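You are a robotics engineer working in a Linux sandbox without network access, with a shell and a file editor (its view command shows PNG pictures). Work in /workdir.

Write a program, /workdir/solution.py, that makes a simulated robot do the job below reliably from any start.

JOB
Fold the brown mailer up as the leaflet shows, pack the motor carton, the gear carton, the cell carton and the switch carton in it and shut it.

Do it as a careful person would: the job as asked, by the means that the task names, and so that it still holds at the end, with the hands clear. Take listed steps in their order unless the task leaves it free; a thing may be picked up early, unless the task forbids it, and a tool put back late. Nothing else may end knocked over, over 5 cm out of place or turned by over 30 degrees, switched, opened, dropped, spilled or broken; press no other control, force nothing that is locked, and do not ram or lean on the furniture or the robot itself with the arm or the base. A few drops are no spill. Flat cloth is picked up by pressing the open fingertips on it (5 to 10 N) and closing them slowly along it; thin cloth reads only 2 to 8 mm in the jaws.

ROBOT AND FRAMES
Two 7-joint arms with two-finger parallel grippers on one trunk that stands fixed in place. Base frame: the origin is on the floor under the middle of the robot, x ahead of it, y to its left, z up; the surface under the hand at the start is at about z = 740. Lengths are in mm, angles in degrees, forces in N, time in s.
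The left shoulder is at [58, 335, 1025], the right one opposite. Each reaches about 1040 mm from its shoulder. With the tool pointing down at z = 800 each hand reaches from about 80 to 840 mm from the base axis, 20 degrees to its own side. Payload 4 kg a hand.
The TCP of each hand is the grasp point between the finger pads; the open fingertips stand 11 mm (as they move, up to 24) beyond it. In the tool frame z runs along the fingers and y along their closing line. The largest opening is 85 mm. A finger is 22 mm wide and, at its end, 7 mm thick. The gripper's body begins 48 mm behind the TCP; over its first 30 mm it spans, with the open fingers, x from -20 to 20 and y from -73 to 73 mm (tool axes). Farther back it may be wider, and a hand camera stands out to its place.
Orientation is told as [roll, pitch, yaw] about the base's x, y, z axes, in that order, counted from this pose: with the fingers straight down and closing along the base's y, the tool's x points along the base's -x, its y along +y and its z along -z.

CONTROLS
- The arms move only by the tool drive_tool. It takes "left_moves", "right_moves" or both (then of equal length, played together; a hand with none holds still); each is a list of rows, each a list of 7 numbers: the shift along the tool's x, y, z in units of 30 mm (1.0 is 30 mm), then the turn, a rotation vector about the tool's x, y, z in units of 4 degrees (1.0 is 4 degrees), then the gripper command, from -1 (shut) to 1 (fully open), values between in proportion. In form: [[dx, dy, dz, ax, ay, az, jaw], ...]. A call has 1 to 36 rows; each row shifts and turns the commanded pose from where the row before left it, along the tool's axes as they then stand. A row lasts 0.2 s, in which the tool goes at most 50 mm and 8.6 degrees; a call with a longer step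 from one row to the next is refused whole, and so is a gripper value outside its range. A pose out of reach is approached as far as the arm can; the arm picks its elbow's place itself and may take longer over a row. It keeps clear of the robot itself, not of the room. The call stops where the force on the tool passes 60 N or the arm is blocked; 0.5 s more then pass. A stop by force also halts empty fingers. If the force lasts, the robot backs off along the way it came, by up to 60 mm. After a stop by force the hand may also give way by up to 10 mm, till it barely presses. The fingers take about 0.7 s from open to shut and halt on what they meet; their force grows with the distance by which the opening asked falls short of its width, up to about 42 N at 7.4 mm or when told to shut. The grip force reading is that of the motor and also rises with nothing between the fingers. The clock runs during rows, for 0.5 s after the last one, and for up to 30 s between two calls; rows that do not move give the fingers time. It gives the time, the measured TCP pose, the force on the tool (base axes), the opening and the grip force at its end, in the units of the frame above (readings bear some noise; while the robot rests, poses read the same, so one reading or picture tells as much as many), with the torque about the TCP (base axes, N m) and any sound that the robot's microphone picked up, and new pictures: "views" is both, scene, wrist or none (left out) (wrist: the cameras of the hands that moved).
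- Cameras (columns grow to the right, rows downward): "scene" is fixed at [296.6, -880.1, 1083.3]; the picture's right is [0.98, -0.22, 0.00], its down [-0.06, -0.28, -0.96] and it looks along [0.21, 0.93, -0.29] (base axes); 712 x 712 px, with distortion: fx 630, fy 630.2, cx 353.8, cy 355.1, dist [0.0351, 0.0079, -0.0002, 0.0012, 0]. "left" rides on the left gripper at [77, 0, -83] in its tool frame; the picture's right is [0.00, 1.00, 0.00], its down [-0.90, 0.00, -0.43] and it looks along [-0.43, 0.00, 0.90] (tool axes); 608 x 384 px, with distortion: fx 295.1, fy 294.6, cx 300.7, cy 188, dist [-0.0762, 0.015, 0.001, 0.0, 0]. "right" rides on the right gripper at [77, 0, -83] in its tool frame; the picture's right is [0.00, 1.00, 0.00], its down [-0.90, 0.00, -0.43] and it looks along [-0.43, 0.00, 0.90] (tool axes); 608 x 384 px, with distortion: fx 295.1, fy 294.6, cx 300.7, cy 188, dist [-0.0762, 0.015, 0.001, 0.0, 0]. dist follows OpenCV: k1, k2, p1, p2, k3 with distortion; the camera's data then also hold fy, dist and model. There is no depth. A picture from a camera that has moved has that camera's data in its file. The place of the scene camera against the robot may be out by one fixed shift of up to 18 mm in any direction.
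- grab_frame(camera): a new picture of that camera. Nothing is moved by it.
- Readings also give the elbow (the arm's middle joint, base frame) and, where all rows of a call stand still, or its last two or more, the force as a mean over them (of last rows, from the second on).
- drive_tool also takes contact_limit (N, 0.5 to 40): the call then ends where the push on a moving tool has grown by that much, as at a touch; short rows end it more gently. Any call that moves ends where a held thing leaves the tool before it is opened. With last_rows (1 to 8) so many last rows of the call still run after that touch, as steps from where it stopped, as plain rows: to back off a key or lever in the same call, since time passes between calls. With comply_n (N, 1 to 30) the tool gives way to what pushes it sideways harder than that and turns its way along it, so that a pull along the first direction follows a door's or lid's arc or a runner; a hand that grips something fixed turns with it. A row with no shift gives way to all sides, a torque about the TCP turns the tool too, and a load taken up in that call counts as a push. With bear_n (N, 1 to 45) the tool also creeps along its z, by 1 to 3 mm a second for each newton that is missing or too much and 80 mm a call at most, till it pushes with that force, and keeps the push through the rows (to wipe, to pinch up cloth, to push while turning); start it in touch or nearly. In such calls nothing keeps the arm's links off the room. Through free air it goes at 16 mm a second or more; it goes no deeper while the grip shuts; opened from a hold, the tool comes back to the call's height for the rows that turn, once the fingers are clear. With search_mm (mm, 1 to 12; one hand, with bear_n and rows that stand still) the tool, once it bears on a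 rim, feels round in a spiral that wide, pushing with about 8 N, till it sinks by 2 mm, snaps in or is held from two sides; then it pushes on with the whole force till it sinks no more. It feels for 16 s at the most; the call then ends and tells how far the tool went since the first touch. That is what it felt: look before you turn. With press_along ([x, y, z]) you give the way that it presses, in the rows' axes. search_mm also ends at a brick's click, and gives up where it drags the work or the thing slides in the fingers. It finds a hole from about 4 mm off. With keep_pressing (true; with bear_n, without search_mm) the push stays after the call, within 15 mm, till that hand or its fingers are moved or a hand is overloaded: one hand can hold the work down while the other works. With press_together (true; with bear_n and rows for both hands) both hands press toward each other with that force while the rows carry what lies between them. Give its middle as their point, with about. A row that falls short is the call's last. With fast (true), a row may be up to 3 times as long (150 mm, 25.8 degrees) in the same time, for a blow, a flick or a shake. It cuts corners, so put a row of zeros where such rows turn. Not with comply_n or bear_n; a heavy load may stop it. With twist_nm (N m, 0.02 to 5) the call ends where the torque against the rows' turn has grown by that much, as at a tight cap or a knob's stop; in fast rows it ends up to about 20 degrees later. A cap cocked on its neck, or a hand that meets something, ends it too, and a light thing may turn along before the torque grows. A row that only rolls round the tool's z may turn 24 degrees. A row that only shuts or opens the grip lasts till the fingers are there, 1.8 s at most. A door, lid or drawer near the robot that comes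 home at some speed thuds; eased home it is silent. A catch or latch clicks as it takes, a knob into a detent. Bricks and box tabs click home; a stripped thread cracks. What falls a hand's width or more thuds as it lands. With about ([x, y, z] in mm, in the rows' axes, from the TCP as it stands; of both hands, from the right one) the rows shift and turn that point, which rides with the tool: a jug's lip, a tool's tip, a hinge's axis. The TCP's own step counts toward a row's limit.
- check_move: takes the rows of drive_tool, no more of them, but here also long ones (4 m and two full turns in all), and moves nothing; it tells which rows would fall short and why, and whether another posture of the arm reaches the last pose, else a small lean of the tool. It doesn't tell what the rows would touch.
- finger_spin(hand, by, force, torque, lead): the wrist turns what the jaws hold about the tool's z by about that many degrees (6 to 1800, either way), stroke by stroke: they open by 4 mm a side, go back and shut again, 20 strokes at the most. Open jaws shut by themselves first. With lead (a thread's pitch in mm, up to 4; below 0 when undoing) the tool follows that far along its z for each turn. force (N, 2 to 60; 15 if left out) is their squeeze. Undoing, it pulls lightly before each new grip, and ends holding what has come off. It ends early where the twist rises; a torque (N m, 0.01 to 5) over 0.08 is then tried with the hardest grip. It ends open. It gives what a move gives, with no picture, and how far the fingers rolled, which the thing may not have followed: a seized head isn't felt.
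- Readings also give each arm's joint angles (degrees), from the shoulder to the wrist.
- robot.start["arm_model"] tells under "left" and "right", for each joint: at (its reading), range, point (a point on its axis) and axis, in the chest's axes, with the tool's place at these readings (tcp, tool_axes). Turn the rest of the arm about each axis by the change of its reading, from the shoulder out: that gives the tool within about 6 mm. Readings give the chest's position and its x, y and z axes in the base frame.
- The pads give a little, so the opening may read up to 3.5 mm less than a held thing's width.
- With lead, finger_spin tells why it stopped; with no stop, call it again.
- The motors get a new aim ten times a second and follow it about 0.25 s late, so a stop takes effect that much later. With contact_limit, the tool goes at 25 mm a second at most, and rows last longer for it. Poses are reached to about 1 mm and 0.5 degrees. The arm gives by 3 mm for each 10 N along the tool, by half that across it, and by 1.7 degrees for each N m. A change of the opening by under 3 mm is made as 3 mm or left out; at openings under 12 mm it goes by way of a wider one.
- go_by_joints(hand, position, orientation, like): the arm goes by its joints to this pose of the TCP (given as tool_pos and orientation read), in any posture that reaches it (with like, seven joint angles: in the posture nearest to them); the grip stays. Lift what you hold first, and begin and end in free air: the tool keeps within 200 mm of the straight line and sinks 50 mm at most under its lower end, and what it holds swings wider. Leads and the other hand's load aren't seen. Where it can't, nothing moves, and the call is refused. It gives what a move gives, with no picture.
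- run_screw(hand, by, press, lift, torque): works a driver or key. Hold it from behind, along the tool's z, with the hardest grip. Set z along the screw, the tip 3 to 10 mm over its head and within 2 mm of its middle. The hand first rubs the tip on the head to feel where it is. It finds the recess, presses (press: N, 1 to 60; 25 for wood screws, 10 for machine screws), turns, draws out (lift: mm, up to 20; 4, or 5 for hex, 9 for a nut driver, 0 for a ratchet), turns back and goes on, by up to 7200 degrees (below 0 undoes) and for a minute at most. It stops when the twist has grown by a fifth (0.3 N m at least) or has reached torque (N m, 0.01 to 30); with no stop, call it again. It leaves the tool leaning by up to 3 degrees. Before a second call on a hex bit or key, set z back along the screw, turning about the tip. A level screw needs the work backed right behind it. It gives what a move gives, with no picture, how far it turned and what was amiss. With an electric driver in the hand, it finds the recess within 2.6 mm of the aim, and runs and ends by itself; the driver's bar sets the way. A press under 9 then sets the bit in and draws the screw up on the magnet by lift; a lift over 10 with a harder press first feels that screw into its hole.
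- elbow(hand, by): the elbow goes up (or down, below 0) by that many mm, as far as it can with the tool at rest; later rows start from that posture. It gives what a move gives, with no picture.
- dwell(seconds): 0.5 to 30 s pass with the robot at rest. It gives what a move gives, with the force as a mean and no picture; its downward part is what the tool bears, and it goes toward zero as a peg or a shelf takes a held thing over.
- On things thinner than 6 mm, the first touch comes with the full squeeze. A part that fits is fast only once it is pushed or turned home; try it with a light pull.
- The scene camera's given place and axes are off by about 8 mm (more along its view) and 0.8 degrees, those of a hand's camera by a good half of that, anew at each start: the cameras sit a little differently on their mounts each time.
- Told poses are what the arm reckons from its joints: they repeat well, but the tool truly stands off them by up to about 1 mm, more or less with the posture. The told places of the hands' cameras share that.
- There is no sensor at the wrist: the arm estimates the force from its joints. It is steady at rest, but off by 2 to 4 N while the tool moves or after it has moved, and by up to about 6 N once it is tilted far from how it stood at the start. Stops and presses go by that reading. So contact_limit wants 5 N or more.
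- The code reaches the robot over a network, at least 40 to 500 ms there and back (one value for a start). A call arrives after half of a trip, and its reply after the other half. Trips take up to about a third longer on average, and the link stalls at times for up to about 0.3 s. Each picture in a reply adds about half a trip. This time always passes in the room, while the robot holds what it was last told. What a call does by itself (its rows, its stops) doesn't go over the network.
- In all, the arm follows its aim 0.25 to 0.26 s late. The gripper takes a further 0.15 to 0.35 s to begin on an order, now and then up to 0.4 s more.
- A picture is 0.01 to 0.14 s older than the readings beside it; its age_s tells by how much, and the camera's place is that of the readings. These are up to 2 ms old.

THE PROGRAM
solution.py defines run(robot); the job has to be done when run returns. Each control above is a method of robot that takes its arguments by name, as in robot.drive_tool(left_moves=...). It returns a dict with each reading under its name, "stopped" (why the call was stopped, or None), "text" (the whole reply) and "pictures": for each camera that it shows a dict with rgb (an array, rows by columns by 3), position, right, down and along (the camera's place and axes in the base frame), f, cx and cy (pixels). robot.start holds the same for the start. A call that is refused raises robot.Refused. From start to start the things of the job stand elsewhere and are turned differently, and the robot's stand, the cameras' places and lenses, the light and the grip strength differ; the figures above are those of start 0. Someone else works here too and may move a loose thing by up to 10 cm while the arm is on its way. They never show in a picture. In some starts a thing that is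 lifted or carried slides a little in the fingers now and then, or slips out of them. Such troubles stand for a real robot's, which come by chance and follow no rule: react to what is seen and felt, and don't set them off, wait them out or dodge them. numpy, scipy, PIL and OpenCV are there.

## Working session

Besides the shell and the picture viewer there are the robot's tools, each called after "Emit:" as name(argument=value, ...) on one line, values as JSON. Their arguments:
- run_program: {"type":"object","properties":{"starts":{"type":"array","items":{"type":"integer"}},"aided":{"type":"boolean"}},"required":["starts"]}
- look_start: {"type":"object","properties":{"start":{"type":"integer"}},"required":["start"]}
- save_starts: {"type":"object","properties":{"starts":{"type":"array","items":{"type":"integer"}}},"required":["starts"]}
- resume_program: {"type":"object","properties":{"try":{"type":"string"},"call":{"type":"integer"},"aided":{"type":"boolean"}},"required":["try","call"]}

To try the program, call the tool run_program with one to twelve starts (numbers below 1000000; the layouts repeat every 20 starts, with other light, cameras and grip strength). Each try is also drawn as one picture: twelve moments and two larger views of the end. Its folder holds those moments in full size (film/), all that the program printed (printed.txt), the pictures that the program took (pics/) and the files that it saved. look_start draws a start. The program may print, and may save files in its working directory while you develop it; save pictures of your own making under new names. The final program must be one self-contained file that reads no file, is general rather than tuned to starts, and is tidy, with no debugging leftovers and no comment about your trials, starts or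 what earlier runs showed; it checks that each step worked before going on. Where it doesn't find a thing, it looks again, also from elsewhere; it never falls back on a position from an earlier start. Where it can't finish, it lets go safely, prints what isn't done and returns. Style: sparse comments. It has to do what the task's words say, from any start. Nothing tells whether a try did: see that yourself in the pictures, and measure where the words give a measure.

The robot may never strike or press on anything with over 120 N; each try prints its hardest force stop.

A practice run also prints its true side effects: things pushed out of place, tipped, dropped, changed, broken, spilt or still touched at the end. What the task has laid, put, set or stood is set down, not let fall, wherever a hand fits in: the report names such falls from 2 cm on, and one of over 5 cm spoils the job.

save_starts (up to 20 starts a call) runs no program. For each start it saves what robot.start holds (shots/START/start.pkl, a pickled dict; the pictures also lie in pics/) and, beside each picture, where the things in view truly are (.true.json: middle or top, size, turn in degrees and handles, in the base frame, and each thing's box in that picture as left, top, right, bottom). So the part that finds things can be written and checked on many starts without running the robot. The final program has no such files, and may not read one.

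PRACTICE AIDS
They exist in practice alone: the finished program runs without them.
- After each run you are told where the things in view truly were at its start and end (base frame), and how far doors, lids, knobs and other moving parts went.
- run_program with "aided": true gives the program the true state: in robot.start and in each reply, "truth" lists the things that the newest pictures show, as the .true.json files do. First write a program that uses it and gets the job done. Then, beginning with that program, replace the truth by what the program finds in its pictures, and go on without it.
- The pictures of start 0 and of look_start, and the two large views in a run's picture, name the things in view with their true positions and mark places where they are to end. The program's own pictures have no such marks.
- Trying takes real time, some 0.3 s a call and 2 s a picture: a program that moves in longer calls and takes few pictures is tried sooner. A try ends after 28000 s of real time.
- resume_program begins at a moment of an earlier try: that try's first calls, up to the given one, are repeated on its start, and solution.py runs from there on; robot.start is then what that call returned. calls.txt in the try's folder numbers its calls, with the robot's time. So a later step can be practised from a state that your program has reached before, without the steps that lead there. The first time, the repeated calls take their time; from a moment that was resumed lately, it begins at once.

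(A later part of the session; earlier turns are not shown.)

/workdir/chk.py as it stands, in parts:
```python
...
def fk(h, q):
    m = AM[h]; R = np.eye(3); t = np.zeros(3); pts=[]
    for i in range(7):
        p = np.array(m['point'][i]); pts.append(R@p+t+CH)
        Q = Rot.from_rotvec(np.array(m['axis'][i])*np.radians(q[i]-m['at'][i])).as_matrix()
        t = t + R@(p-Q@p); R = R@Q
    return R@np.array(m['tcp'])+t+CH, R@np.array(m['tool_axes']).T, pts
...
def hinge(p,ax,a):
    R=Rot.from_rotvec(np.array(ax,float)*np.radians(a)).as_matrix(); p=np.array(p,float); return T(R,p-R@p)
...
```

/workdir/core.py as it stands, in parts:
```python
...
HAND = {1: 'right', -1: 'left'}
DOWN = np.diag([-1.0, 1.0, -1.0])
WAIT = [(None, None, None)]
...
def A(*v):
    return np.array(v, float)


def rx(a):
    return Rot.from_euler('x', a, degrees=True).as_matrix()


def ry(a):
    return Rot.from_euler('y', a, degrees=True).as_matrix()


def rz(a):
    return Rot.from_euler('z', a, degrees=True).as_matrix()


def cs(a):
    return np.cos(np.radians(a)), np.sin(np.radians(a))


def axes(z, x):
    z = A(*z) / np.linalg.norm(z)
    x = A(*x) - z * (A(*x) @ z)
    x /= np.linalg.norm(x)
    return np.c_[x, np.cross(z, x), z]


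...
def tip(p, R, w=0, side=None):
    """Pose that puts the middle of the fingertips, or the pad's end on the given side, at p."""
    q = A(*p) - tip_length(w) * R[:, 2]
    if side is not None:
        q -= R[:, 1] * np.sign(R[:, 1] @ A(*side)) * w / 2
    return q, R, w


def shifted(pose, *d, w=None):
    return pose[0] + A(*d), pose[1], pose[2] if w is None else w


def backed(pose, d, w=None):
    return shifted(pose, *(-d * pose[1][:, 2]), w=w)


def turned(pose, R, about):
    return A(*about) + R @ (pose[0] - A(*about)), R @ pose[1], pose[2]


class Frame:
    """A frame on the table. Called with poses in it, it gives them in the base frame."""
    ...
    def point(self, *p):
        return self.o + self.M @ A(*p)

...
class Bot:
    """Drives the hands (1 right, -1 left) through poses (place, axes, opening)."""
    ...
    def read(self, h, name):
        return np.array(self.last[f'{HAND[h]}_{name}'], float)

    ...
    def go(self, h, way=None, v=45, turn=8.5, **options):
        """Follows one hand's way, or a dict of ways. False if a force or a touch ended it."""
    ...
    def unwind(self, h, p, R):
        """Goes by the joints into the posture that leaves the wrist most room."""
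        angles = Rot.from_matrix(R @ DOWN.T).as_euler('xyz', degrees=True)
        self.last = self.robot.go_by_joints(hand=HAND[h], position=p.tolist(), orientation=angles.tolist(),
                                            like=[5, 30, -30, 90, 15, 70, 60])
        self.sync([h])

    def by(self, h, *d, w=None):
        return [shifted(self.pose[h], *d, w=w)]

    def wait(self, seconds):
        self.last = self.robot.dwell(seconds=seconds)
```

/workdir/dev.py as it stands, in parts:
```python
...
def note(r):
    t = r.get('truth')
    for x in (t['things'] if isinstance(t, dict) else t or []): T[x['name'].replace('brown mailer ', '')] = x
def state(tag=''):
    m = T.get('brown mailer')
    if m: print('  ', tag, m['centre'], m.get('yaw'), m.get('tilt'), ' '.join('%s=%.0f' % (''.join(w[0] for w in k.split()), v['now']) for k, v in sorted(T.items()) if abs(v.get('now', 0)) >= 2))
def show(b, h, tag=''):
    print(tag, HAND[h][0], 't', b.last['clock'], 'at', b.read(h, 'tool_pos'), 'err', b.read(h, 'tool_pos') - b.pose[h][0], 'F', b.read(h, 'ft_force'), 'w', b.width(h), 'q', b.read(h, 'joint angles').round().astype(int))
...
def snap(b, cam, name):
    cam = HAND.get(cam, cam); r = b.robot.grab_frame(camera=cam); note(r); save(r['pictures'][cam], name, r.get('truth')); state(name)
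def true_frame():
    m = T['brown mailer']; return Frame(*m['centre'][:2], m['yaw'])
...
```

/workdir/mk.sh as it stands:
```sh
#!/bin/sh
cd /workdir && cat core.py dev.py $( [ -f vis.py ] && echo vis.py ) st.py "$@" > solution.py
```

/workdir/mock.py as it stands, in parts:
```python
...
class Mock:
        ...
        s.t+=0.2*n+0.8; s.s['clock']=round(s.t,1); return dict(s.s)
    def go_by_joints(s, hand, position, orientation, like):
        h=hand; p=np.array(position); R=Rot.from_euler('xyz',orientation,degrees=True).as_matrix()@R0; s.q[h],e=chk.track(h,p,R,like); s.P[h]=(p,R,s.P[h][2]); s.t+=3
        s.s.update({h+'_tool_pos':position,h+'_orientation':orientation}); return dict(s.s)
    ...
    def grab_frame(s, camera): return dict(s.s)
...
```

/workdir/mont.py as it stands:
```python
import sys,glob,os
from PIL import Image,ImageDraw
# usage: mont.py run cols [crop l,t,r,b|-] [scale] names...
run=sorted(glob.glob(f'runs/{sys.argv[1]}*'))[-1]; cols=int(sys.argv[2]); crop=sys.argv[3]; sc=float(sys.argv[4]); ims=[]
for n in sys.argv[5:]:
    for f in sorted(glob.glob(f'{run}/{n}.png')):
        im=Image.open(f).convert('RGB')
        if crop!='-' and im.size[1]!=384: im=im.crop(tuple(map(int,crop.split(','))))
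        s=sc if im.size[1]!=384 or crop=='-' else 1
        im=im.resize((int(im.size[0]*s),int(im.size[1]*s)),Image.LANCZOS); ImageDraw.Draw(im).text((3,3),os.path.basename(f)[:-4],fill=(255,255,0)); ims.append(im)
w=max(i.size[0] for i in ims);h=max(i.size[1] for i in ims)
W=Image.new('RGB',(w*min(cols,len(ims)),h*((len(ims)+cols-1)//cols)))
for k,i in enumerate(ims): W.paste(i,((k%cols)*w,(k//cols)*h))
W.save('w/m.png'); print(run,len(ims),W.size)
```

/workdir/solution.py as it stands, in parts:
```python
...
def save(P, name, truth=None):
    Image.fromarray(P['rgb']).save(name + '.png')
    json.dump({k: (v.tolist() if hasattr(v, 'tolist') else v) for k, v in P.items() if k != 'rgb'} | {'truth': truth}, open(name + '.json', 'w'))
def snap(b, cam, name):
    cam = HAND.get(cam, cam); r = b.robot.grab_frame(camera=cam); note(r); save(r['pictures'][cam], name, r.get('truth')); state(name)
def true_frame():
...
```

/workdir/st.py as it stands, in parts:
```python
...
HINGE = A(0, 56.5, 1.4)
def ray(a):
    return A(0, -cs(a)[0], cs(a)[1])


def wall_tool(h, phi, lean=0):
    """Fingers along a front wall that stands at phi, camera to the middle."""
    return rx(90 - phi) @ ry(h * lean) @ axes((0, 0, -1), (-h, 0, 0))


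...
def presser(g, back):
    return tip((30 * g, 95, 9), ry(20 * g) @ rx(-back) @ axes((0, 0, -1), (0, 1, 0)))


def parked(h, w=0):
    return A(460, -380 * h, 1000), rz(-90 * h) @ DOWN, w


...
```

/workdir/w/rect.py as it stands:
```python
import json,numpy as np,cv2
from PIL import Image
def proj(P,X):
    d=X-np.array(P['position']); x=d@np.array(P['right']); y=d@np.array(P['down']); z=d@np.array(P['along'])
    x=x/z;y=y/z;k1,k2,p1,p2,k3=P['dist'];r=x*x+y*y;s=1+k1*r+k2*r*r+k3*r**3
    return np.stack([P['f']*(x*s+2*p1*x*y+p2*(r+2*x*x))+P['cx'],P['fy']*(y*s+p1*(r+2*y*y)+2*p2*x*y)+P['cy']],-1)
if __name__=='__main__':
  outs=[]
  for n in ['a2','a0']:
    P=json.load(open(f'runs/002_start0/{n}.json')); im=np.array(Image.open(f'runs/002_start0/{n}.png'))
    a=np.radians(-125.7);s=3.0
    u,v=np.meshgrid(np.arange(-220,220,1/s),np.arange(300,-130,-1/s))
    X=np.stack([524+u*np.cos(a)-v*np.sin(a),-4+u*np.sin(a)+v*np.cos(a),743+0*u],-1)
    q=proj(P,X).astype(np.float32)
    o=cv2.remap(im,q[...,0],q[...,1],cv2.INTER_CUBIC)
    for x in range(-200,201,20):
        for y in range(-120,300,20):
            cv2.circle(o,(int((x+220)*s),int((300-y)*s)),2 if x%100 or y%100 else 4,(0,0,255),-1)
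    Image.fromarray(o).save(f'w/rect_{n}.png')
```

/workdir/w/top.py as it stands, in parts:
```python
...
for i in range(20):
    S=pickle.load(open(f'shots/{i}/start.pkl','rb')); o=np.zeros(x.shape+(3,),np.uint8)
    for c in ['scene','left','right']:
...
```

```bash
cd /workdir
cat > m2.py <<'E'


def run(robot):
    b = Bot(robot); note(robot.start); F = true_frame(); h = 1
    for g in HAND: b.unwind(g, *parked(g)[:2])
    R, B = wall_tool(h, 85), presser(-h, 4)
    edge = lambda a, r, z=0: tip(HINGE + A(h * 32, 0, z) + r * ray(a), R, 60, (0, -1, 0))
    b.go({h: F(edge(0, 178, 130), edge(0, 178, 30)), -h: F(shifted(B, -60 * h, 0, 150), shifted(B, 0, 0, 40))})
    for push, drag, z in [(5, 0, -2.3), (8, 0, -2.3), (5, 6, -2.3), (8, 6, -2.3), (3, 6, -2.3), (11, 6, -2.3), (8, 6, -1), (8, 6, -0.2), (8, 6, 0.6), (8, 6, -4), (8, 10, -2.3)]:
        b.go(-h, F(shifted(B, 0, 0, 20), B))
        b.go(-h, WAIT * 2 + [shifted(b.pose[-h], *(F.M @ A(0, -drag, 0)))] + WAIT, bear_n=25, press_along=(-B[1][2]).tolist(), keep_pressing=True)
        fb = b.read(-h, 'ft_force') @ F.M
        b.go(h, F(edge(0, 178, 5), edge(0, 178, z)) + WAIT, v=12); f0 = b.read(h, 'ft_force') @ F.M; e0 = (b.read(h, 'tool_pos') - b.pose[h][0]) @ F.M
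        b.go(h, F(edge(0, 170 - push, z)), v=7); f1 = b.read(h, 'ft_force') @ F.M; e1 = (b.read(h, 'tool_pos') - b.pose[h][0]) @ F.M; fb1 = b.read(-h, 'ft_force') @ F.M
        b.go(h, F(*[edge(a, 170 - push, -1) for a in (2, 6, 12, 16)]), v=31); f2 = b.read(h, 'ft_force') @ F.M
        print(push, drag, z, 'B', fb, fb1, 'A', f0, e0, f1, e1, f2); snap(b, 'scene', 't')
        b.go(h, F(edge(8, 170 - push), edge(2, 170 - push), edge(1, 180), edge(0, 180, 30)))
        b.go(-h, b.by(-h, 0, 0, 30)); r = b.robot.grab_frame(camera='scene'); note(r); F = true_frame()
E
./mk.sh m2.py
```

```text
(no output)
```

Emit:
run_program(starts=[10], aided=true)

```text
start 10: the program ran to its end; ended at 136 s after 102 calls; force stops 0; side effects: none; picture: runs/018_start10/film.png
truly, at the start (base frame, mm): brown mailer middle [491.0, -98.0, 741.0], turned -72.0 degrees; motor carton middle [666.0, 206.0, 755.0], turned 0.0 degrees; brown mailer inside top [495.0, -96.0, 743.0], turned -72.0 degrees; gear carton middle [480.0, -385.0, 754.0], turned 12.0 degrees; cell carton middle [499.0, -471.0, 753.0], turned 8.0 degrees; switch carton middle [659.0, 294.0, 753.0], turned 5.0 degrees; brown mailer left inner wall middle [434.0, 75.0, 741.0], turned to 0.0 degrees (shut 90.0, open 0.0); brown mailer left wall top middle [444.0, 45.0, 741.0], turned to 0.0 degrees (shut 90.0, open 0.0); white kit tray middle [489.0, -428.0, 745.0], turned 12.0 degrees; brown mailer left outer wall middle [454.0, 14.0, 741.0], turned to -0.0 degrees (shut 90.0, open 0.0); brown mailer right inner wall middle [549.0, -270.0, 741.0], turned to 0.0 degrees (shut 90.0, open 0.0); brown mailer right front ear middle [446.0, -228.0, 741.0], turned to -0.0 degrees (shut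 90.0, open 0.0); brown mailer left back ear middle [537.0, 33.0, 741.0], turned to 0.0 degrees (shut 90.0, open 0.0); brown mailer right wall top middle [539.0, -240.0, 741.0], turned to 0.0 degrees (shut 90.0, open 0.0); brown mailer right outer wall middle [529.0, -209.0, 741.0], turned to -0.0 degrees (shut 90.0, open 0.0); brown mailer left front ear middle [377.0, -20.0, 741.0], turned to -0.0 degrees (shut 90.0, open 0.0)
truly, at the end (base frame, mm): brown mailer middle [503.0, -110.0, 741.0], turned -68.0 degrees; motor carton middle [666.0, 206.0, 755.0], turned 0.0 degrees; brown mailer inside top [507.0, -109.0, 743.0], turned -68.0 degrees; switch carton middle [659.0, 294.0, 753.0], turned 5.0 degrees; brown mailer back wall middle [583.0, -79.0, 741.0], turned to -0.0 degrees (shut 90.0, open 0.0); brown mailer front wall middle [424.0, -142.0, 742.0], turned to 1.1 degrees (shut 90.0, open 0.0); brown mailer left back ear middle [541.0, 23.0, 742.0], turned to 0.4 degrees (shut 90.0, open 0.0); brown mailer right front ear middle [466.0, -243.0, 742.0], turned to 0.0 degrees (shut 90.0, open 0.0); brown mailer lid middle [661.0, -48.0, 742.0], turned to 0.0 degrees (shut 90.0, open 0.0); brown mailer left lid wing middle [625.0, 44.0, 742.0], turned to 0.5 degrees (shut 90.0, open 0.0); brown mailer left outer wall middle [460.0, -1.0, 742.0], turned to 0.3 degrees (shut 90.0, open 0.0); brown mailer right outer wall middle [547.0, -220.0, 742.0], turned to 0.0 degrees (shut 90.0, open 0.0); brown mailer left wall top middle [448.0, 29.0, 742.0], turned to -0.0 degrees (shut 90.0, open 0.0); brown mailer left front ear middle [384.0, -39.0, 742.0], turned to 0.0 degrees (shut 90.0, open 0.0); brown mailer right back ear middle [622.0, -181.0, 742.0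], turned to 0.1 degrees (shut 90.0, open 0.0); brown mailer right wall top middle [559.0, -250.0, 742.0], turned to 0.7 degrees (shut 90.0, open 0.0)
truly, parts that move: brown mailer left inner wall turns from 90 (shut) to 0 (open) degrees: 0 at the start, 0 to 0 on the way, 0 at the end; brown mailer left wall top turns from 90 (shut) to 0 (open) degrees: 0 at the start, 0 to 0 on the way, -0 at the end; brown mailer left outer wall turns from 90 (shut) to 0 (open) degrees: -0 at the start, -0 to 0.8 on the way, 0.3 at the end; brown mailer right inner wall turns from 90 (shut) to 0 (open) degrees: 0 at the start, 0 to 0 on the way, 0 at the end; brown mailer right front ear turns from 90 (shut) to 0 (open) degrees: -0 at the start, -0 to -0 on the way, 0 at the end; brown mailer left back ear turns from 90 (shut) to 0 (open) degrees: 0 at the start, 0 to 0.4 on the way, 0.4 at the end; brown mailer right wall top turns from 90 (shut) to 0 (open) degrees: 0 at the start, 0 to 0.8 on the way, 0.7 at the end; brown mailer right outer wall turns from 90 (shut) to 0 (open) degrees: -0 at the start, -0 to 2.4 on the way, 0 at the end
5 0 -2.3 B [-6.9 -5.2 23.4] [-5.9 -3.7 24.3] A [-0.7 -0.9  1.6] [-1.5 -0.8  1.8] [ 0.2 -6.8  2.3] [-0.3 -2.7  1.2] [ 0.5 -1.6  0.3]
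   t [494.0, -99.0, 742.0] -72.0 0 
8 0 -2.3 B [-7.5 -5.8 25.2] [-6.4 -2.9 24.2] A [ 0.7 -0.8  2.7] [-1.3 -0.1  1.3] [  1.1 -10.2   4.2] [-0.3 -5.3  0.2] [ 2.6 -8.6 -0.2]
   t [499.0, -99.0, 755.0] -72.0 13 bw=13 fw=6
5 6 -2.3 B [-6.1  1.8 23.3] [-7.2  1.  25.3] A [-0.8 -0.5  1.8] [-1.   0.   1.3] [ 0.1 -9.   1.7] [-1.5 -4.5  0.5] [ 1.9 -7.4 -0.5]
   t [500.0, -100.0, 756.0] -71.0 14 bw=14 fw=5
8 6 -2.3 B [-7.3  0.9 24.2] [-6.8  1.3 24. ] A [ 0.2 -1.1  2. ] [-1.2  0.4  1.4] [  2.  -13.9   4.5] [-0.9 -7.1  0.2] [  2.8 -10.1  -0.1]
   t [500.0, -101.0, 755.0] -71.0 14 bw=13 fw=6
3 6 -2.3 B [-4.6  2.2 21.7] [-6.1  1.5 24.8] A [-0.1 -0.7  2.4] [-1.5  0.2  1.6] [ 0.1 -7.2  2.3] [-1.8 -2.6  0.7] [-0.5 -5.5 -0.6]
   t [501.0, -102.0, 756.0] -71.0 14 bw=14 fw=5
11 6 -2.3 B [-5.9  2.  23.3] [-5.1  2.9 24.1] A [ 0.8 -0.7  2. ] [-1.2 -0.   1.2] [  2.  -14.9   2.9] [-0.2 -8.5  0. ] [  3.3 -13.1   0.4]
   t [503.0, -103.0, 754.0] -70.0 13 bw=13 fw=7
8 6 -1 B [-5.4  1.3 22.8] [-5.1  1.8 23.1] A [-0.  -0.9  2.2] [-1.6  0.4  0.9] [  0.9 -10.7   0.5] [ 0.4 -6.1 -0.5] [  1.  -10.8  -0.4]
   t [503.0, -104.0, 755.0] -69.0 13 bw=13 fw=6
8 6 -0.2 B [-5.4  0.5 22. ] [-7.  -0.2 25.7] A [ 0.2 -0.2  2.2] [-1.5 -0.9  1. ] [ 0.5 -1.8  3.9] [-1.2 -0.1  1.4] [-0.1 -1.5 -0.6]
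   t [503.0, -105.0, 742.0] -69.0 0 
8 6 0.6 B [-5.3  0.4 24. ] [-4.9  0.5 23.6] A [ 0.  -0.4  2.9] [-1.1 -0.3  1. ] [ 0.6 -3.   2.5] [-2.  -0.3  0.8] [ 0.2 -1.2  0.2]
   t [505.0, -106.0, 742.0] -69.0 0 
8 6 -4 B [-5.4  4.3 23.7] [-5.9  4.5 24.5] A [ 0.5 -1.2  6. ] [-1.8 -0.8  2.4] [ -0.5 -12.    7.1] [-2.  -7.1  1.5] [ 2.4 -9.6 -0.9]
   t [507.0, -107.0, 754.0] -69.0 13 bw=13 fw=6
8 10 -2.3 B [-4.1  5.8 21.2] [-4.8  5.7 23.6] A [-0.5 -0.5  3. ] [-2.3 -0.7  0.9] [ -0.7 -10.5   4.3] [-1.9 -6.4  0.5] [  0.6 -10.1  -0.1]
   t [509.0, -108.0, 755.0] -69.0 14 bw=13 fw=6
```

```bash
cd /workdir
cat > st.py <<'E'


GRIP_U = 58
HINGE = A(0, 56.5, 1.4)


def ray(a):
    return A(0, -cs(a)[0], cs(a)[1])


def wall_tool(h, phi, lean=0):
    """Fingers along a front wall that stands at phi, camera to the middle."""
    return rx(90 - phi) @ ry(h * lean) @ axes((0, 0, -1), (-h, 0, 0))


def side_tool(h, tilt, ahead=0):
    """Camera to the front, wrist leaning to the hand's own side and swung to the front."""
    return rz(-h * ahead) @ ry(h * tilt) @ axes((0, 0, -1), (0, -1, 0))


def on_front(h, phi, w=0, lean=0):
    return tip(A(h * GRIP_U, -56.5, 1.4) + 26 * ray(phi), wall_tool(h, phi, lean), w)


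def on_arc(h, a, phi, sink=0, w=0):
    """Holding the front wall while the floor stands at a about the back crease."""
    return shifted(on_front(h, phi, w), *(A(0, 113, 0) + (113 - sink) * ray(a)))


def presser(g, back):
    return tip((30 * g, 98, 9), ry(20 * g) @ rx(-back) @ axes((0, 0, -1), (0, 1, 0)))


def parked(h, w=0):
    return A(460, -380 * h, 1000), rz(-90 * h) @ DOWN, w


def press(b, F, g, P, drag=0):
    b.go(g, F(shifted(P, 0, 0, 40), P))
    b.go(g, WAIT * 2 + F(shifted(P, 0, -drag, 0)) + WAIT, bear_n=25, press_along=(-P[1][2]).tolist(), keep_pressing=True)


def lift_front(b, F, h):
    R, B = wall_tool(h, 85), presser(-h, 4)
    edge = lambda a, r, z=0: tip(HINGE + A(h * 32, 0, z) + r * ray(a), R, 60, (0, -1, 0))
    b.go({h: F(edge(0, 178, 130), edge(0, 178, 30)), -h: F(shifted(B, -60 * h, 0, 150), shifted(B, 0, 0, 40))})
    press(b, F, -h, B, 6)
    b.go(h, F(edge(0, 178, 5), edge(0, 178, -3.2)) + WAIT + F(edge(0, 163, -3.2)) + WAIT, v=9)
    b.go(h, F(*[edge(a, 163 + a / 40, -1) for a in (2, 6, 12, 20, 30, 40, 50, 60, 70, 78)]), v=31); show(b, h, 'lifted')
    P = on_arc(h, 32, 68, w=85)
    b.go(h, F(edge(76, 190), backed(P, 60)))
    b.go(h, F(P) + F(on_arc(h, 32, 68)) + WAIT, v=20); show(b, h, 'pinch')


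def between(F, G, pivot, n=7):
    for t in np.linspace(0, 1, n):
        yaw = F.yaw + t * (G.yaw - F.yaw)
        o = (1 - t) * F.point(*pivot) + t * G.point(*pivot) - rz(yaw) @ pivot
        yield Frame(o[0], o[1], yaw)


def carry(b, F, G, h):
    b.go(-h, b.by(-h, 0, 0, 30) + b.by(-h, 0, 0, 100) + [parked(-h)])
    P = on_arc(h, 32, 68)
    b.go(h, [E(shifted(P, 0, 0, 40))[0] for E in between(F, G, (0, 110, 0))] + G(P), v=30, turn=6)


def back_crease(b, F, G, h):
    B = presser(-h, 15)
    b.go(-h, F(shifted(B, -60 * h, 0, 150)))
    press(b, F, -h, B)
    arc = lambda *rows: [on_arc(h, *row) for row in rows]
    b.go(h, F(*arc((48, 72), (60, 76), (70, 80, 1), (78, 87, 2), (86, 95, 3))))
    b.go(-h, F(shifted(B, 0, 10, 20), shifted(B, -130 * h, 0, 150)) + [parked(-h)])
    b.go(h, F(*arc((95, 98, 3), (105, 102, 3), (115, 107, 3), (125, 111, 2), (135, 115, 1), (145, 119), (152, 122))))
    b.wait(6); show(b, h, 'top'); snap(b, 'scene', 'a6')
    b.go(h, F(*arc((143, 119), (130, 112), (115, 100, -2), (100, 90, -6), (82, 82, -14)))
         + [E(on_arc(h, 82, 82, -14))[0] for E in between(F, G, (0, 110, 0), 3)]
         + G(*arc((70, 80, -4), (55, 78), (40, 78), (25, 80), (12, 84), (0, 90), (0, 108))))
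    b.wait(4)
    b.go(h, G(on_front(h, 90))); show(b, h); snap(b, 'scene', 'a7')


def ear_path(h, e, top=145):
    out = []
    for t in np.linspace(0, top, 9):
        c, s = cs(t)
        n, R = A(h * s, e * c, 0), side_tool(h, 45, 8 + 17 * t / top if e > 0 else 0)
        reach = max(-n @ (R @ A(x, y, z)) for x in (-11, 11) for y, z in ((-7, 0), (7, 0), (-13, -6), (13, -6)))
        out.append(tip(A(85 * h, 56.5 * e, 24) + 36 * A(h * c, -e * s, 0) + (1.4 + reach) * n, R))
    return out


def ears(b, F, h):
    P, Q = ear_path(h, 1), ear_path(h, -1)
    b.go(h, F(shifted(P[0], 90 * h, 24, 110), shifted(P[0], 60 * h, 24, 0), shifted(P[0], 0, 22, 0)))
    b.go(h, F(*P) + WAIT * 3, v=15); snap(b, 'scene', 'e%d_1' % h)
    b.go(h, F(shifted(P[-1], 25 * h, -5, 10), shifted(P[-1], 75 * h, -25, 45), shifted(Q[0], 35 * h, -14, 45), shifted(Q[0], 0, -12, 0)))
    b.go(h, F(*Q) + WAIT * 3, v=15); snap(b, 'scene', 'e%d_2' % h)
    b.go(h, F(shifted(Q[-1], 25 * h, 5, 10), shifted(Q[-1], 75 * h, 5, 50), shifted(Q[-1], 150 * h, 5, 90))); snap(b, 'scene', 'e%d_3' % h)


def hand_over(b, F, h):
    """Hand h lets the front wall go, the other takes it."""
    P = on_front(h, 68, 50)
    b.go(h, F(on_front(h, 68), P) + WAIT * 2 + F(backed(P, 50), shifted(backed(P, 70), 170 * h, 0, 40))); snap(b, 'scene', 'h1')
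    P = on_front(-h, 68, 60, 15)
    b.go(-h, F(shifted(backed(P, 70), -100 * h, 0, 30), backed(P, 55)))
    b.go(-h, F(P, on_front(-h, 68, 0, 15)) + WAIT * 2 + F(on_front(-h, 90, 0, 15)), v=20); show(b, -h); snap(b, 'scene', 'h2')


def roll_path(h):
    T, inner = lambda th: side_tool(h, th), (-h, 0, 0)
    up = [tip((h * u, 0, z), T(th), w, inner) for u, z, th, w in [(165, 32, 55, 0), (150, 55, 55, 0), (130, 72, 56, 22), (110, 80, 58, 42), (88, 82, 59, 50)]]
    over = [tip((h * 92, 0, 30), T(th), w, (h, 0, 0)) for th, w in [(58, 50), (47, 50), (38, 46), (30, 42), (22, 37), (14, 33), (4, 24), (0, 18)]]
    return up, over


def side(b, F, h, hold):
    up, over = roll_path(h)
    b.go({-h: F(turned(hold, ry(-14 * h), (-88 * h, 0, 0))), h: F(shifted(up[0], 75 * h, 0, 55))})
    b.go(h, F(shifted(up[0], 58 * h, 0, 8), shifted(up[0], 14 * h, 0, -4))); snap(b, 'scene', 's%d_0' % h)
    b.go({-h: F(shifted(hold, 0, 0, -1)), h: F(up[0])}, turn=3); snap(b, 'scene', 's%d_1' % h)
    b.go(h, F(*up[1:]), v=10); snap(b, 'scene', 's%d_2' % h); show(b, h)
    b.go(h, F(*over[:2]), v=10, turn=4); snap(b, 'scene', 's%d_3' % h); show(b, h)
    b.go(h, F(*over[2:5]), v=10, turn=4); snap(b, 'scene', 's%d_4' % h); show(b, h)
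    b.go(h, F(*over[5:]), v=10, turn=4); snap(b, 'scene', 's%d_5' % h); show(b, h)
    b.go(h, F(tip((h * 84.7, 0, 30), over[-1][1], 0))); snap(b, 'scene', 's%d_6' % h); show(b, h)
E
cat > m1.py <<'E'


def run(robot):
    b = Bot(robot); note(robot.start); F = true_frame(); state()
    h = 1 if F.yaw > -130 else -1
    x, y, _ = F.point(0, 60, 0); yaw = -90 - 30 * h
    o = A(np.clip(x - 20, 400, 460), y, 0) - rz(yaw) @ A(0, 45, 0)
    G = Frame(o[0], o[1], yaw); E = Frame(np.clip(x - 100, 420, 490), y, -90); print(E.o)
    for g in HAND: b.unwind(g, *parked(g)[:2])
    lift_front(b, F, h); carry(b, F, G, h); back_crease(b, G, E, h)
    ears(b, E, -h); hand_over(b, E, h); ears(b, E, h); side(b, E, h, on_front(-h, 90, 0, 15))
E
./mk.sh m1.py; python mock.py 14 13 8 7 6
```

```text
start 14 [490.  -38.2 740. ]
[19l j6=-23] [20l j6=-21] [23r j6=3] [24l j6=-6] [25l j6=-12] [26r j6=6] time 111
start 13 [420.   73.1 740. ]
[2l j6=5] [3l j6=4] [8l j6=10] [20l jump33] [24l ik32] [25l ik20] [26r j6=-57] [27r j6=-44] [28r j6=-44] [29r j6=-41] [30r j6=-52] [31r j6=-61] [32r j6=-59] [33r j6=-52] [34r j6=-52] [35r j6=-50] [36r j6=-36] [37r j6=-51] [38r j6=-51] time 114
start 8 [420.  -88.3 740. ]
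[19l j6=-34] [20l j6=-34] [21l j6=-21] [22l j6=-38] [23r ik20 jump36] [24l ik7 j6=-49 jump70] [25l j6=-50] [26r ik16] [31l j6=-41] [33l j6=-57] time 119
start 7 [420.  -43.1 740. ]
[1r j6=3] [2r j6=-6] [3r j6=-6] [8r j6=1] [20r jump35] [24r ik28] [25r ik9] [26l j6=-52] [27l j6=-38] [28l j6=-38] [29l j6=-27] [30l j6=-48] [31l j6=-55] [32l j6=-53] [33l j6=-45] [34l j6=-45] [35l j6=-43] [36l j6=-31] [37l j6=-47] [38l j6=-48] time 117
start 6 [480.  159.5 740. ]
[24l ik2 jump32] [25l ik2] [26r j6=2] [27r j6=-25] [28r j6=-26] [29r j6=-20] [30r j6=-41] [31r j6=-48] [32r j6=-45] [33r j6=-39] [34r j6=-39] [35r j6=-38] [36r j6=-40] [37r j6=-64] [38r j6=-65] time 113
```

Emit:
run_program(starts=[14], aided=true)

```text
start 14: the program ran to its end; ended at 154 s after 79 calls; force stops 0; side effects: kit mailer front is still touched; kit mailer right side is still touched; kit mailer right inner is still touched; pressed on wallx+ with the arm or base; picture: runs/019_start14/film.png
truly, at the start (base frame, mm): brown mailer middle [558.0, -33.0, 741.0], turned -95.0 degrees; motor carton middle [634.0, 253.0, 755.0], turned -105.0 degrees; brown mailer inside top [562.0, -33.0, 743.0], turned -95.0 degrees; gear carton middle [632.0, -413.0, 754.0], turned -84.0 degrees; cell carton middle [544.0, -423.0, 753.0], turned -88.0 degrees; switch carton middle [720.0, 237.0, 753.0], turned -101.0 degrees; brown mailer left inner wall middle [573.0, 148.0, 741.0], turned to 0.0 degrees (shut 90.0, open 0.0); brown mailer left wall top middle [571.0, 116.0, 741.0], turned to 0.0 degrees (shut 90.0, open 0.0); brown mailer left front ear middle [483.0, 84.0, 741.0], turned to -0.0 degrees (shut 90.0, open 0.0); brown mailer left outer wall middle [568.0, 84.0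, 741.0], turned to -0.0 degrees (shut 90.0, open 0.0); brown mailer right inner wall middle [543.0, -214.0, 741.0], turned to 0.0 degrees (shut 90.0, open 0.0); brown mailer right wall top middle [545.0, -182.0, 741.0], turned to 0.0 degrees (shut 90.0, open 0.0); brown mailer left back ear middle [651.0, 70.0, 741.0], turned to 0.0 degrees (shut 90.0, open 0.0); brown mailer right front ear middle [465.0, -135.0, 741.0], turned to -0.0 degrees (shut 90.0, open 0.0); brown mailer right outer wall middle [548.0, -150.0, 741.0], turned to -0.0 degrees (shut 90.0, open 0.0); white kit tray middle [677.0, 245.0, 745.0], turned -101.0 degrees
truly, at the end (base frame, mm): brown mailer middle [494.0, -42.0, 741.0], turned -89.0 degrees; motor carton middle [634.0, 253.0, 755.0], turned -105.0 degrees; brown mailer inside top [498.0, -42.0, 743.0], turned -89.0 degrees; gear carton middle [632.0, -413.0, 754.0], turned -84.0 degrees; cell carton middle [544.0, -423.0, 753.0], turned -88.0 degrees; switch carton middle [720.0, 237.0, 753.0], turned -101.0 degrees; brown mailer right wall top middle [496.0, -129.0, 802.0], turned to 36.3 degrees (shut 90.0, open 0.0); brown mailer right inner wall middle [496.0, -112.0, 781.0], turned to 113.1 degrees (shut 90.0, open 0.0); brown mailer right outer wall middle [496.0, -131.0, 771.0], turned to 89.5 degrees (shut 90.0, open 0.0); brown mailer right front ear middle [464.0, -128.0, 769.0], turned to 89.5 degrees (shut 90.0, open 0.0); brown mailer left front ear middle [435.0, 66.0, 769.0], turned to -0.2 degrees (shut 90.0, open 0.0); brown mailer right back ear middle [536.0, -127.0, 775.0], turned to 89.3 degrees (shut 90.0, open 0.0); brown mailer front wall middle [438.0, -43.0, 770.0], turned to 89.7 degrees (shut 90.0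, open 0.0); brown mailer left outer wall middle [492.0, 75.0, 742.0], turned to 0.8 degrees (shut 90.0, open 0.0); brown mailer right lid wing middle [575.0, -139.0, 853.0], turned to 1.1 degrees (shut 90.0, open 0.0); brown mailer left wall top middle [491.0, 108.0, 742.0], turned to 1.3 degrees (shut 90.0, open 0.0)
truly, parts that move: brown mailer left inner wall turns from 90 (shut) to 0 (open) degrees: 0 at the start, 0 to 0.4 on the way, 0.4 at the end; brown mailer left wall top turns from 90 (shut) to 0 (open) degrees: 0 at the start, 0 to 6.6 on the way, 1.3 at the end; brown mailer left front ear turns from 90 (shut) to 0 (open) degrees: -0 at the start, -3.3 to -0 on the way, -0.2 at the end; brown mailer left outer wall turns from 90 (shut) to 0 (open) degrees: -0 at the start, -0 to 2.5 on the way, 0.8 at the end; brown mailer right inner wall turns from 90 (shut) to 0 (open) degrees: 0 at the start, 0 to 113.1 on the way, 113.1 at the end; brown mailer right wall top turns from 90 (shut) to 0 (open) degrees: 0 at the start, 0 to 62.4 on the way, 36.3 at the end; brown mailer left back ear turns from 90 (shut) to 0 (open) degrees: 0 at the start, 0 to 0.5 on the way, 0.2 at the end; brown mailer right front ear turns from 90 (shut) to 0 (open) degrees: -0 at the start, -0 to 149.3 on the way, 89.5 at the end
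eft hand): the arm was blocked (upper arm on something outside); the co
STOP 95.8 stopped in row 3 (left hand): the arm was blocked (upper arm on something outside); the co
STOP 97.0 stopped in row 3 (left hand): the arm was blocked (upper arm on something outside); the co
   e-1_2 [489.0, -39.0, 743.0] -89.0 1 bw=74 fw=88 lfe=-2 l=6
STOP 98.8 stopped in row 2 (left hand): the arm was blocked (upper arm on something outside); the co
STOP 99.9 stopped in row 2 (left hand): the arm was blocked (upper arm on something outside); the co
STOP 101.0 stopped in row 2 (left hand): the arm was blocked (upper arm on something outside); the co
STOP 102.0 stopped in row 2 (left hand): the arm was blocked (upper arm on something outside); the co
STOP 103.0 stopped in row 2 (left hand): the arm was blocked (upper arm on something outside); the co
   e-1_3 [489.0, -35.0, 744.0] -89.0 2 bw=74 fw=87 l=6
   h1 [492.0, -42.0, 741.0] -90.0 0 bw=74 fw=61 l=6
 l t 115.6 at [435.4  27.8 790.8] err [1.9 1.8 0. ] F [1.  0.9 1. ] w 2.8 q [ 37  39  10 109 -39  31  93]
   h2 [493.0, -43.0, 742.0] -90.0 0 bw=74 fw=90 l=6
   e1_1 [493.0, -43.0, 742.0] -89.0 0 bw=79 fw=90 l=6 rbe=136
   e1_2 [491.0, -43.0, 742.0] -90.0 0 bw=75 fw=90 l=6 rbe=73 rfe=149
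   e1_3 [492.0, -43.0, 742.0] -89.0 0 bw=75 fw=90 l=6 rbe=73 rfe=149
   s1_0 [492.0, -38.0, 761.0] -90.0 9 bw=75 fw=90 low=2 lwt=6 l=6 rbe=73 rfe=80 row=3
   s1_1 [494.0, -42.0, 742.0] -89.0 1 bw=75 fw=89 l=6 rbe=72 rfe=82 riw=9 row=28 rwt=11
   s1_2 [494.0, -43.0, 742.0] -89.0 0 bw=75 fw=90 l=6 rbe=91 rfe=90 riw=8 row=90 rwt=11
 r t 142.3 at [ 490.2 -157.5  812. ] err [ 0.2 -0.3  0.5] F [ 1.4 -3.7 -1.1] w 50.8 q [-53  94 -82 106  46  42 153]
   s1_3 [494.0, -42.0, 742.0] -89.0 0 bw=75 fw=90 l=6 rbe=99 rfe=90 riw=20 row=90 rwt=60
 r t 145.4 at [ 491.  -130.3  804.6] err [ 1.  -1.6  1.9] F [ 2.2 -4.3  3.2] w 43.8 q [-44  81 -76 108  50  35 140]
   s1_4 [494.0, -42.0, 742.0] -89.0 0 bw=75 fw=90 l=6 rbe=94 rfe=90 riw=80 row=90 rwt=46
 r t 149.0 at [ 490.3 -122.6  799.9] err [ 0.3 -0.9  1.6] F [-0.2 -2.6 -0.4] w 36.0 q [-25  61 -65 106  52  41 121]
   s1_5 [494.0, -42.0, 741.0] -89.0 0 bw=75 fw=90 l=6 rbe=89 rfe=90 riw=110 row=89 rwt=39
 r t 151.8 at [ 490.2 -120.3  798.6] err [0.2 0.9 4.2] F [-0.2 -2.9  8.1] w 25.2 q [ -7  55 -56  98  54  57 111]
   s1_6 [494.0, -42.0, 741.0] -89.0 0 bw=75 fw=90 l=6 rbe=89 rfe=90 riw=113 row=90 rwt=36
 r t 153.9 at [ 490.2 -120.6  798.5] err [0.2 2.3 4.3] F [0.3 1.1 6.6] w 24.5 q [ -6  55 -56  98  54  58 111]
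```

```bash
cd /workdir && head -16 runs/019_start14/printed.txt | cut -c1-170; python mont.py 019 4 200,170,500,470 1.5 a7 e-1_1 e1_1 e1_2 s1_0 s1_1 s1_2 s1_3 s1_4 s1_5 s1_6 e1_3
```

```text
    [558.0, -33.0, 741.0] -95.0 0 
[490.  -38.2 740. ]
lifted r t 19.6 at [604.7 -68.9 926.8] err [-0.7  0.4  3.4] F [-2.3  0.1  7.7] w 59.8 q [ 15  45 -24  65  21  70  46]
pinch r t 23.5 at [499.2 -84.1 847.9] err [4.2 1.6 0.1] F [7.1 3.1 0.1] w 3.1 q [ 34  32  -6 111  43  27  10]
top r t 51.2 at [ 554.7 -159.   845.1] err [ 4.3 -1.6  8.1] F [ 2.8 -2.  12.6] w 2.8 q [ -4  62 -30  56   3  88  43]
   a6 [511.0, -73.0, 781.0] -120.0 159 bw=140 fw=-37 l=19 rbe=-4 row=-2
 r t 63.1 at [434.4 -96.6 792.8] err [ 0.9 -0.4  1.2] F [-0.1 -0.2  5.8] w 2.8 q [ 13  42 -28 106  29  40  32]
   a7 [492.0, -44.0, 742.0] -90.0 0 bw=68 fw=90 l=6
STOP 66.4 stopped in row 9 (left hand): the arm was blocked (upper arm on something outside); the co
STOP 68.3 stopped in row 2 (left hand): the arm was blocked (upper arm on something outside); the co
STOP 69.4 stopped in row 2 (left hand): the arm was blocked (upper arm on something outside); the co
STOP 71.2 stopped in row 2 (left hand): the arm was blocked (upper arm on something outside); the co
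STOP 73.5 stopped in row 2 (left hand): the arm was blocked (upper arm on something outside); the co
STOP 75.7 stopped in row 4 (left hand): the arm was blocked (upper arm on something outside); the co
STOP 78.0 stopped in row 4 (left hand): the arm was blocked (upper arm on something outside); the co
STOP 80.2 stopped in row 4 (left hand): the arm was blocked (upper arm on something outside); the co
runs/019_start14 12 (1800, 1350)
```

View /workdir/w/m.png

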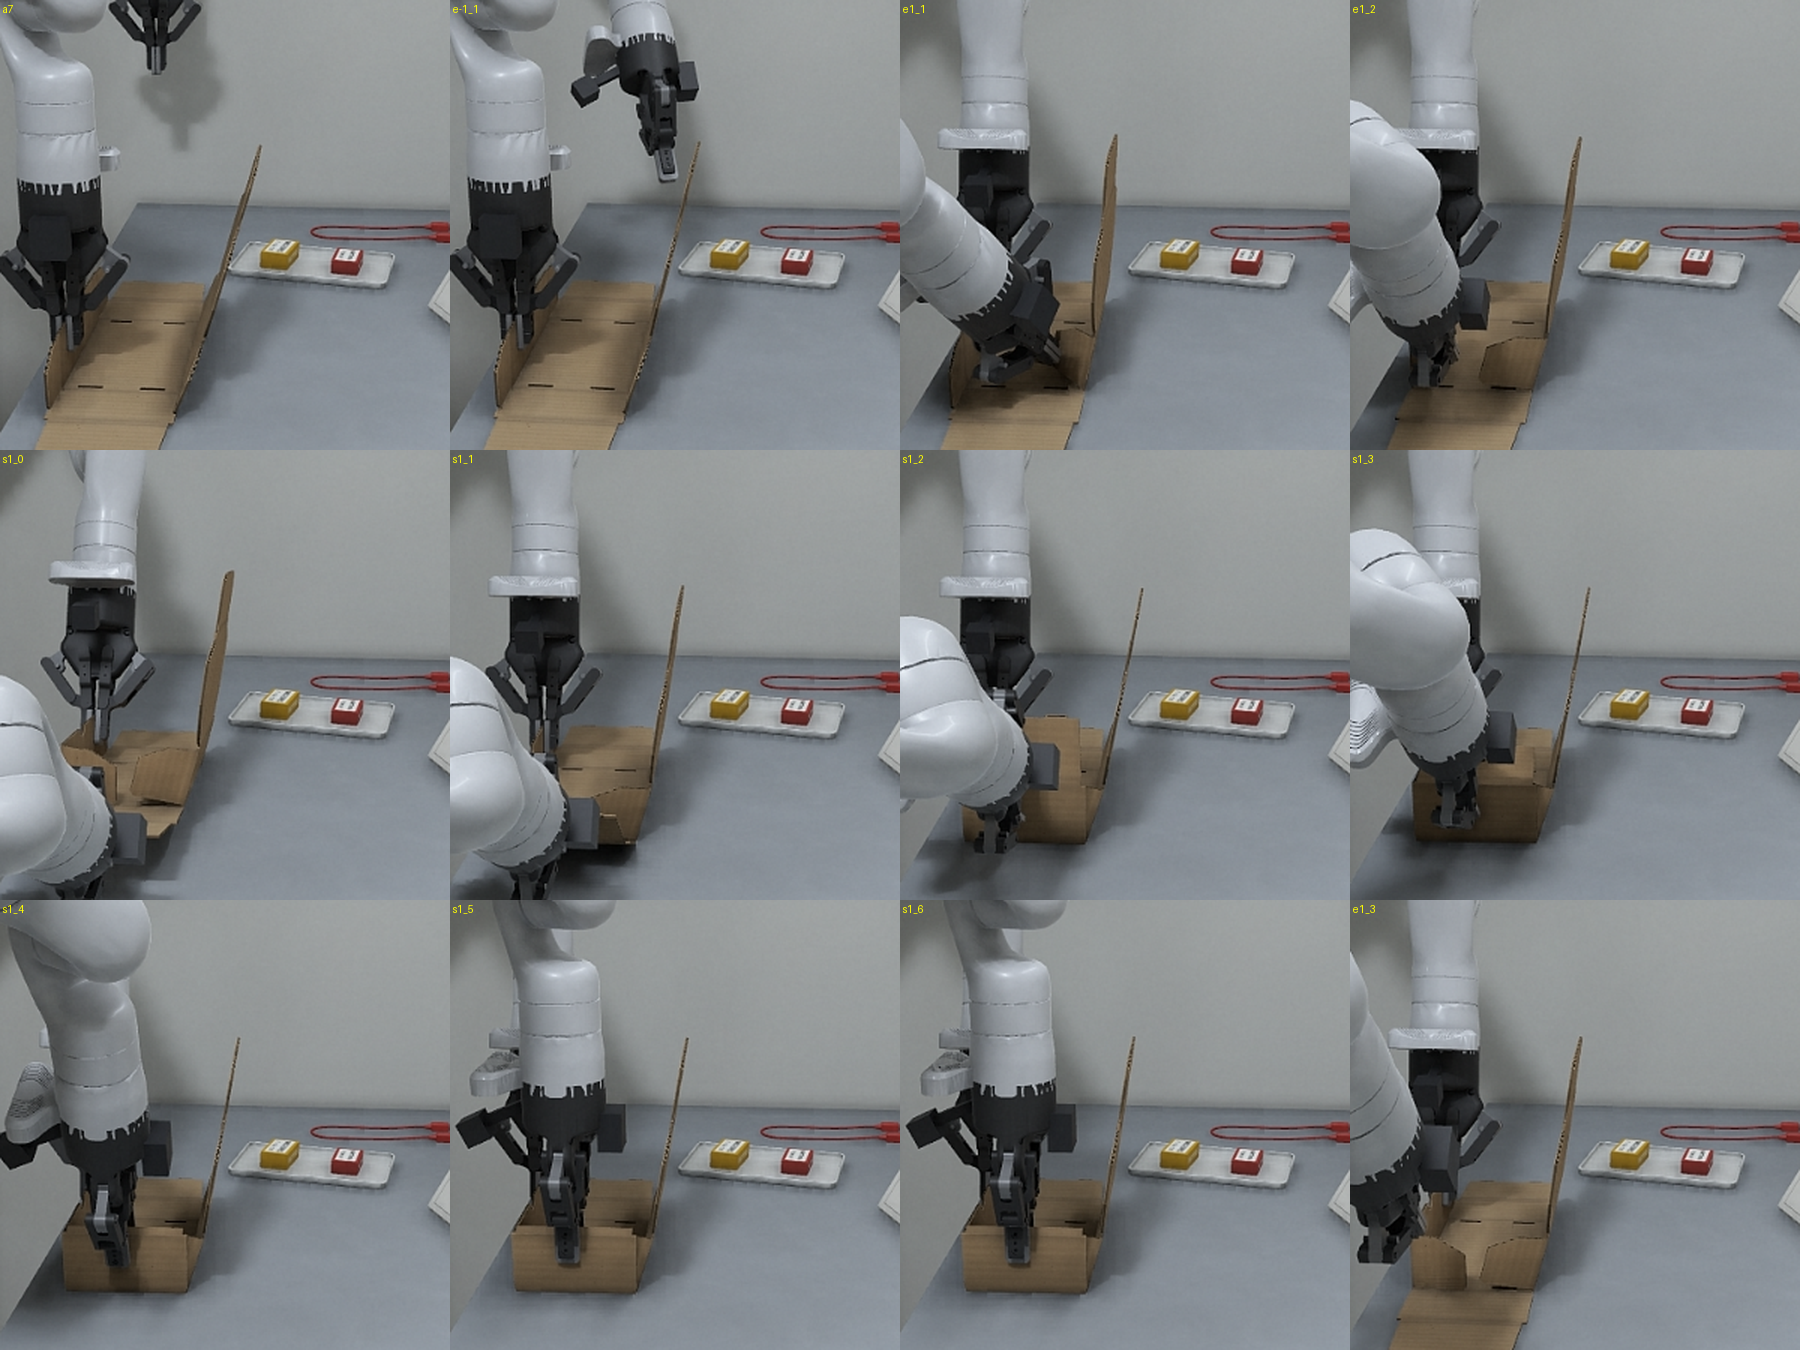

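```bash
cd /workdir
cat > w/t3.py <<'E'
import sys; sys.path.insert(0,'/workdir')
import mock,chk,importlib.util,pickle,numpy as np
sp=importlib.util.spec_from_file_location('sol','solution.py'); m=importlib.util.module_from_spec(sp); sp.loader.exec_module(m)
m.snap=m.state=lambda *a:None
m.show=lambda b,h,t='':print('\n',t,h,np.round(b.robot.q[m.HAND[h]]),np.round(chk.fk(m.HAND[h],b.robot.q[m.HAND[h]])[2][3]),end='')
r=mock.Mock(14); r.start['truth']=list(pickle.load(open('w/lay.pkl','rb'))[14].values()); m.run(r)
E
python w/t3.py; cat > w/wall.py <<'E'
import pickle,numpy as np,cv2,sys
sys.path.insert(0,'w')
from rect import proj
from PIL import Image
outs=[]; s=0.3
y,x=np.meshgrid(np.arange(900,250,-1/s),np.arange(1000,150,-1/s)); X=np.stack([x,y,740+0*x],-1)
for i in range(20):
    S=pickle.load(open(f'shots/{i}/start.pkl','rb')); o=np.zeros(x.shape+(3,),np.uint8)
    for c in ['scene','left']:
        P=S['pictures'][c]; q=proj(P,X).astype(np.float32); d=X-P['position']; z=d@P['along']; r=np.hypot(d@P['right'],d@P['down'])/z
        im=cv2.remap(P['rgb'],q[...,0],q[...,1],cv2.INTER_LINEAR)
        ok=(z>0)&(r<1.5)&(q[...,0]>0)&(q[...,0]<P['rgb'].shape[1]-1)&(q[...,1]>0)&(q[...,1]<(240 if c!='scene' else 711)); o[ok]=im[ok]
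    for yy in range(300,900,100): cv2.line(o,(int((900-yy)*s),0),(int((900-yy)*s),255 if yy==500 else 12),(255,0,0),1)
    cv2.putText(o,str(i),(5,30),0,0.6,(255,255,0),2); outs.append(o)
Image.fromarray(np.vstack([np.hstack(outs[k*10:k*10+10]) for k in range(2)])).save('w/m.png')
E
python w/wall.py
```

```text
[490.  -38.2 740. ]

 lifted 1 [ 15.  45. -24.  66.  21.  69.  46.] [ 346. -257. 1325.]
 pinch 1 [ 32.  32.  -9. 111.  45.  28.   8.] [ 249. -217. 1383.]
 top 1 [ -2.  61. -24.  58.  -1.  87.  45.] [ 427. -347. 1230.]
  1 [ 16.  41. -23. 106.  24.  38.  36.] [ 322. -259. 1346.][19l j6=-23] [20l j6=-21] [23r j6=3] [24l j6=-6] [25l j6=-12] 
  -1 [  9.  44. -33. 107.  22.  27.  39.] [ 348.  291. 1329.][26r j6=6] 
  1 [-53. 102. -91. 106.  59.  51. 143.] [ 296. -668.  940.]
  1 [-45.  90. -86. 108.  64.  45. 129.] [ 349. -636. 1030.]
  1 [-29.  71. -78. 106.  67.  53. 110.] [ 403. -529. 1164.]
  1 [-11.  64. -69.  97.  65.  68. 103.] [ 427. -408. 1215.]
  1 [-11.  64. -69.  98.  65.  68. 103.] [ 426. -409. 1216.]
```

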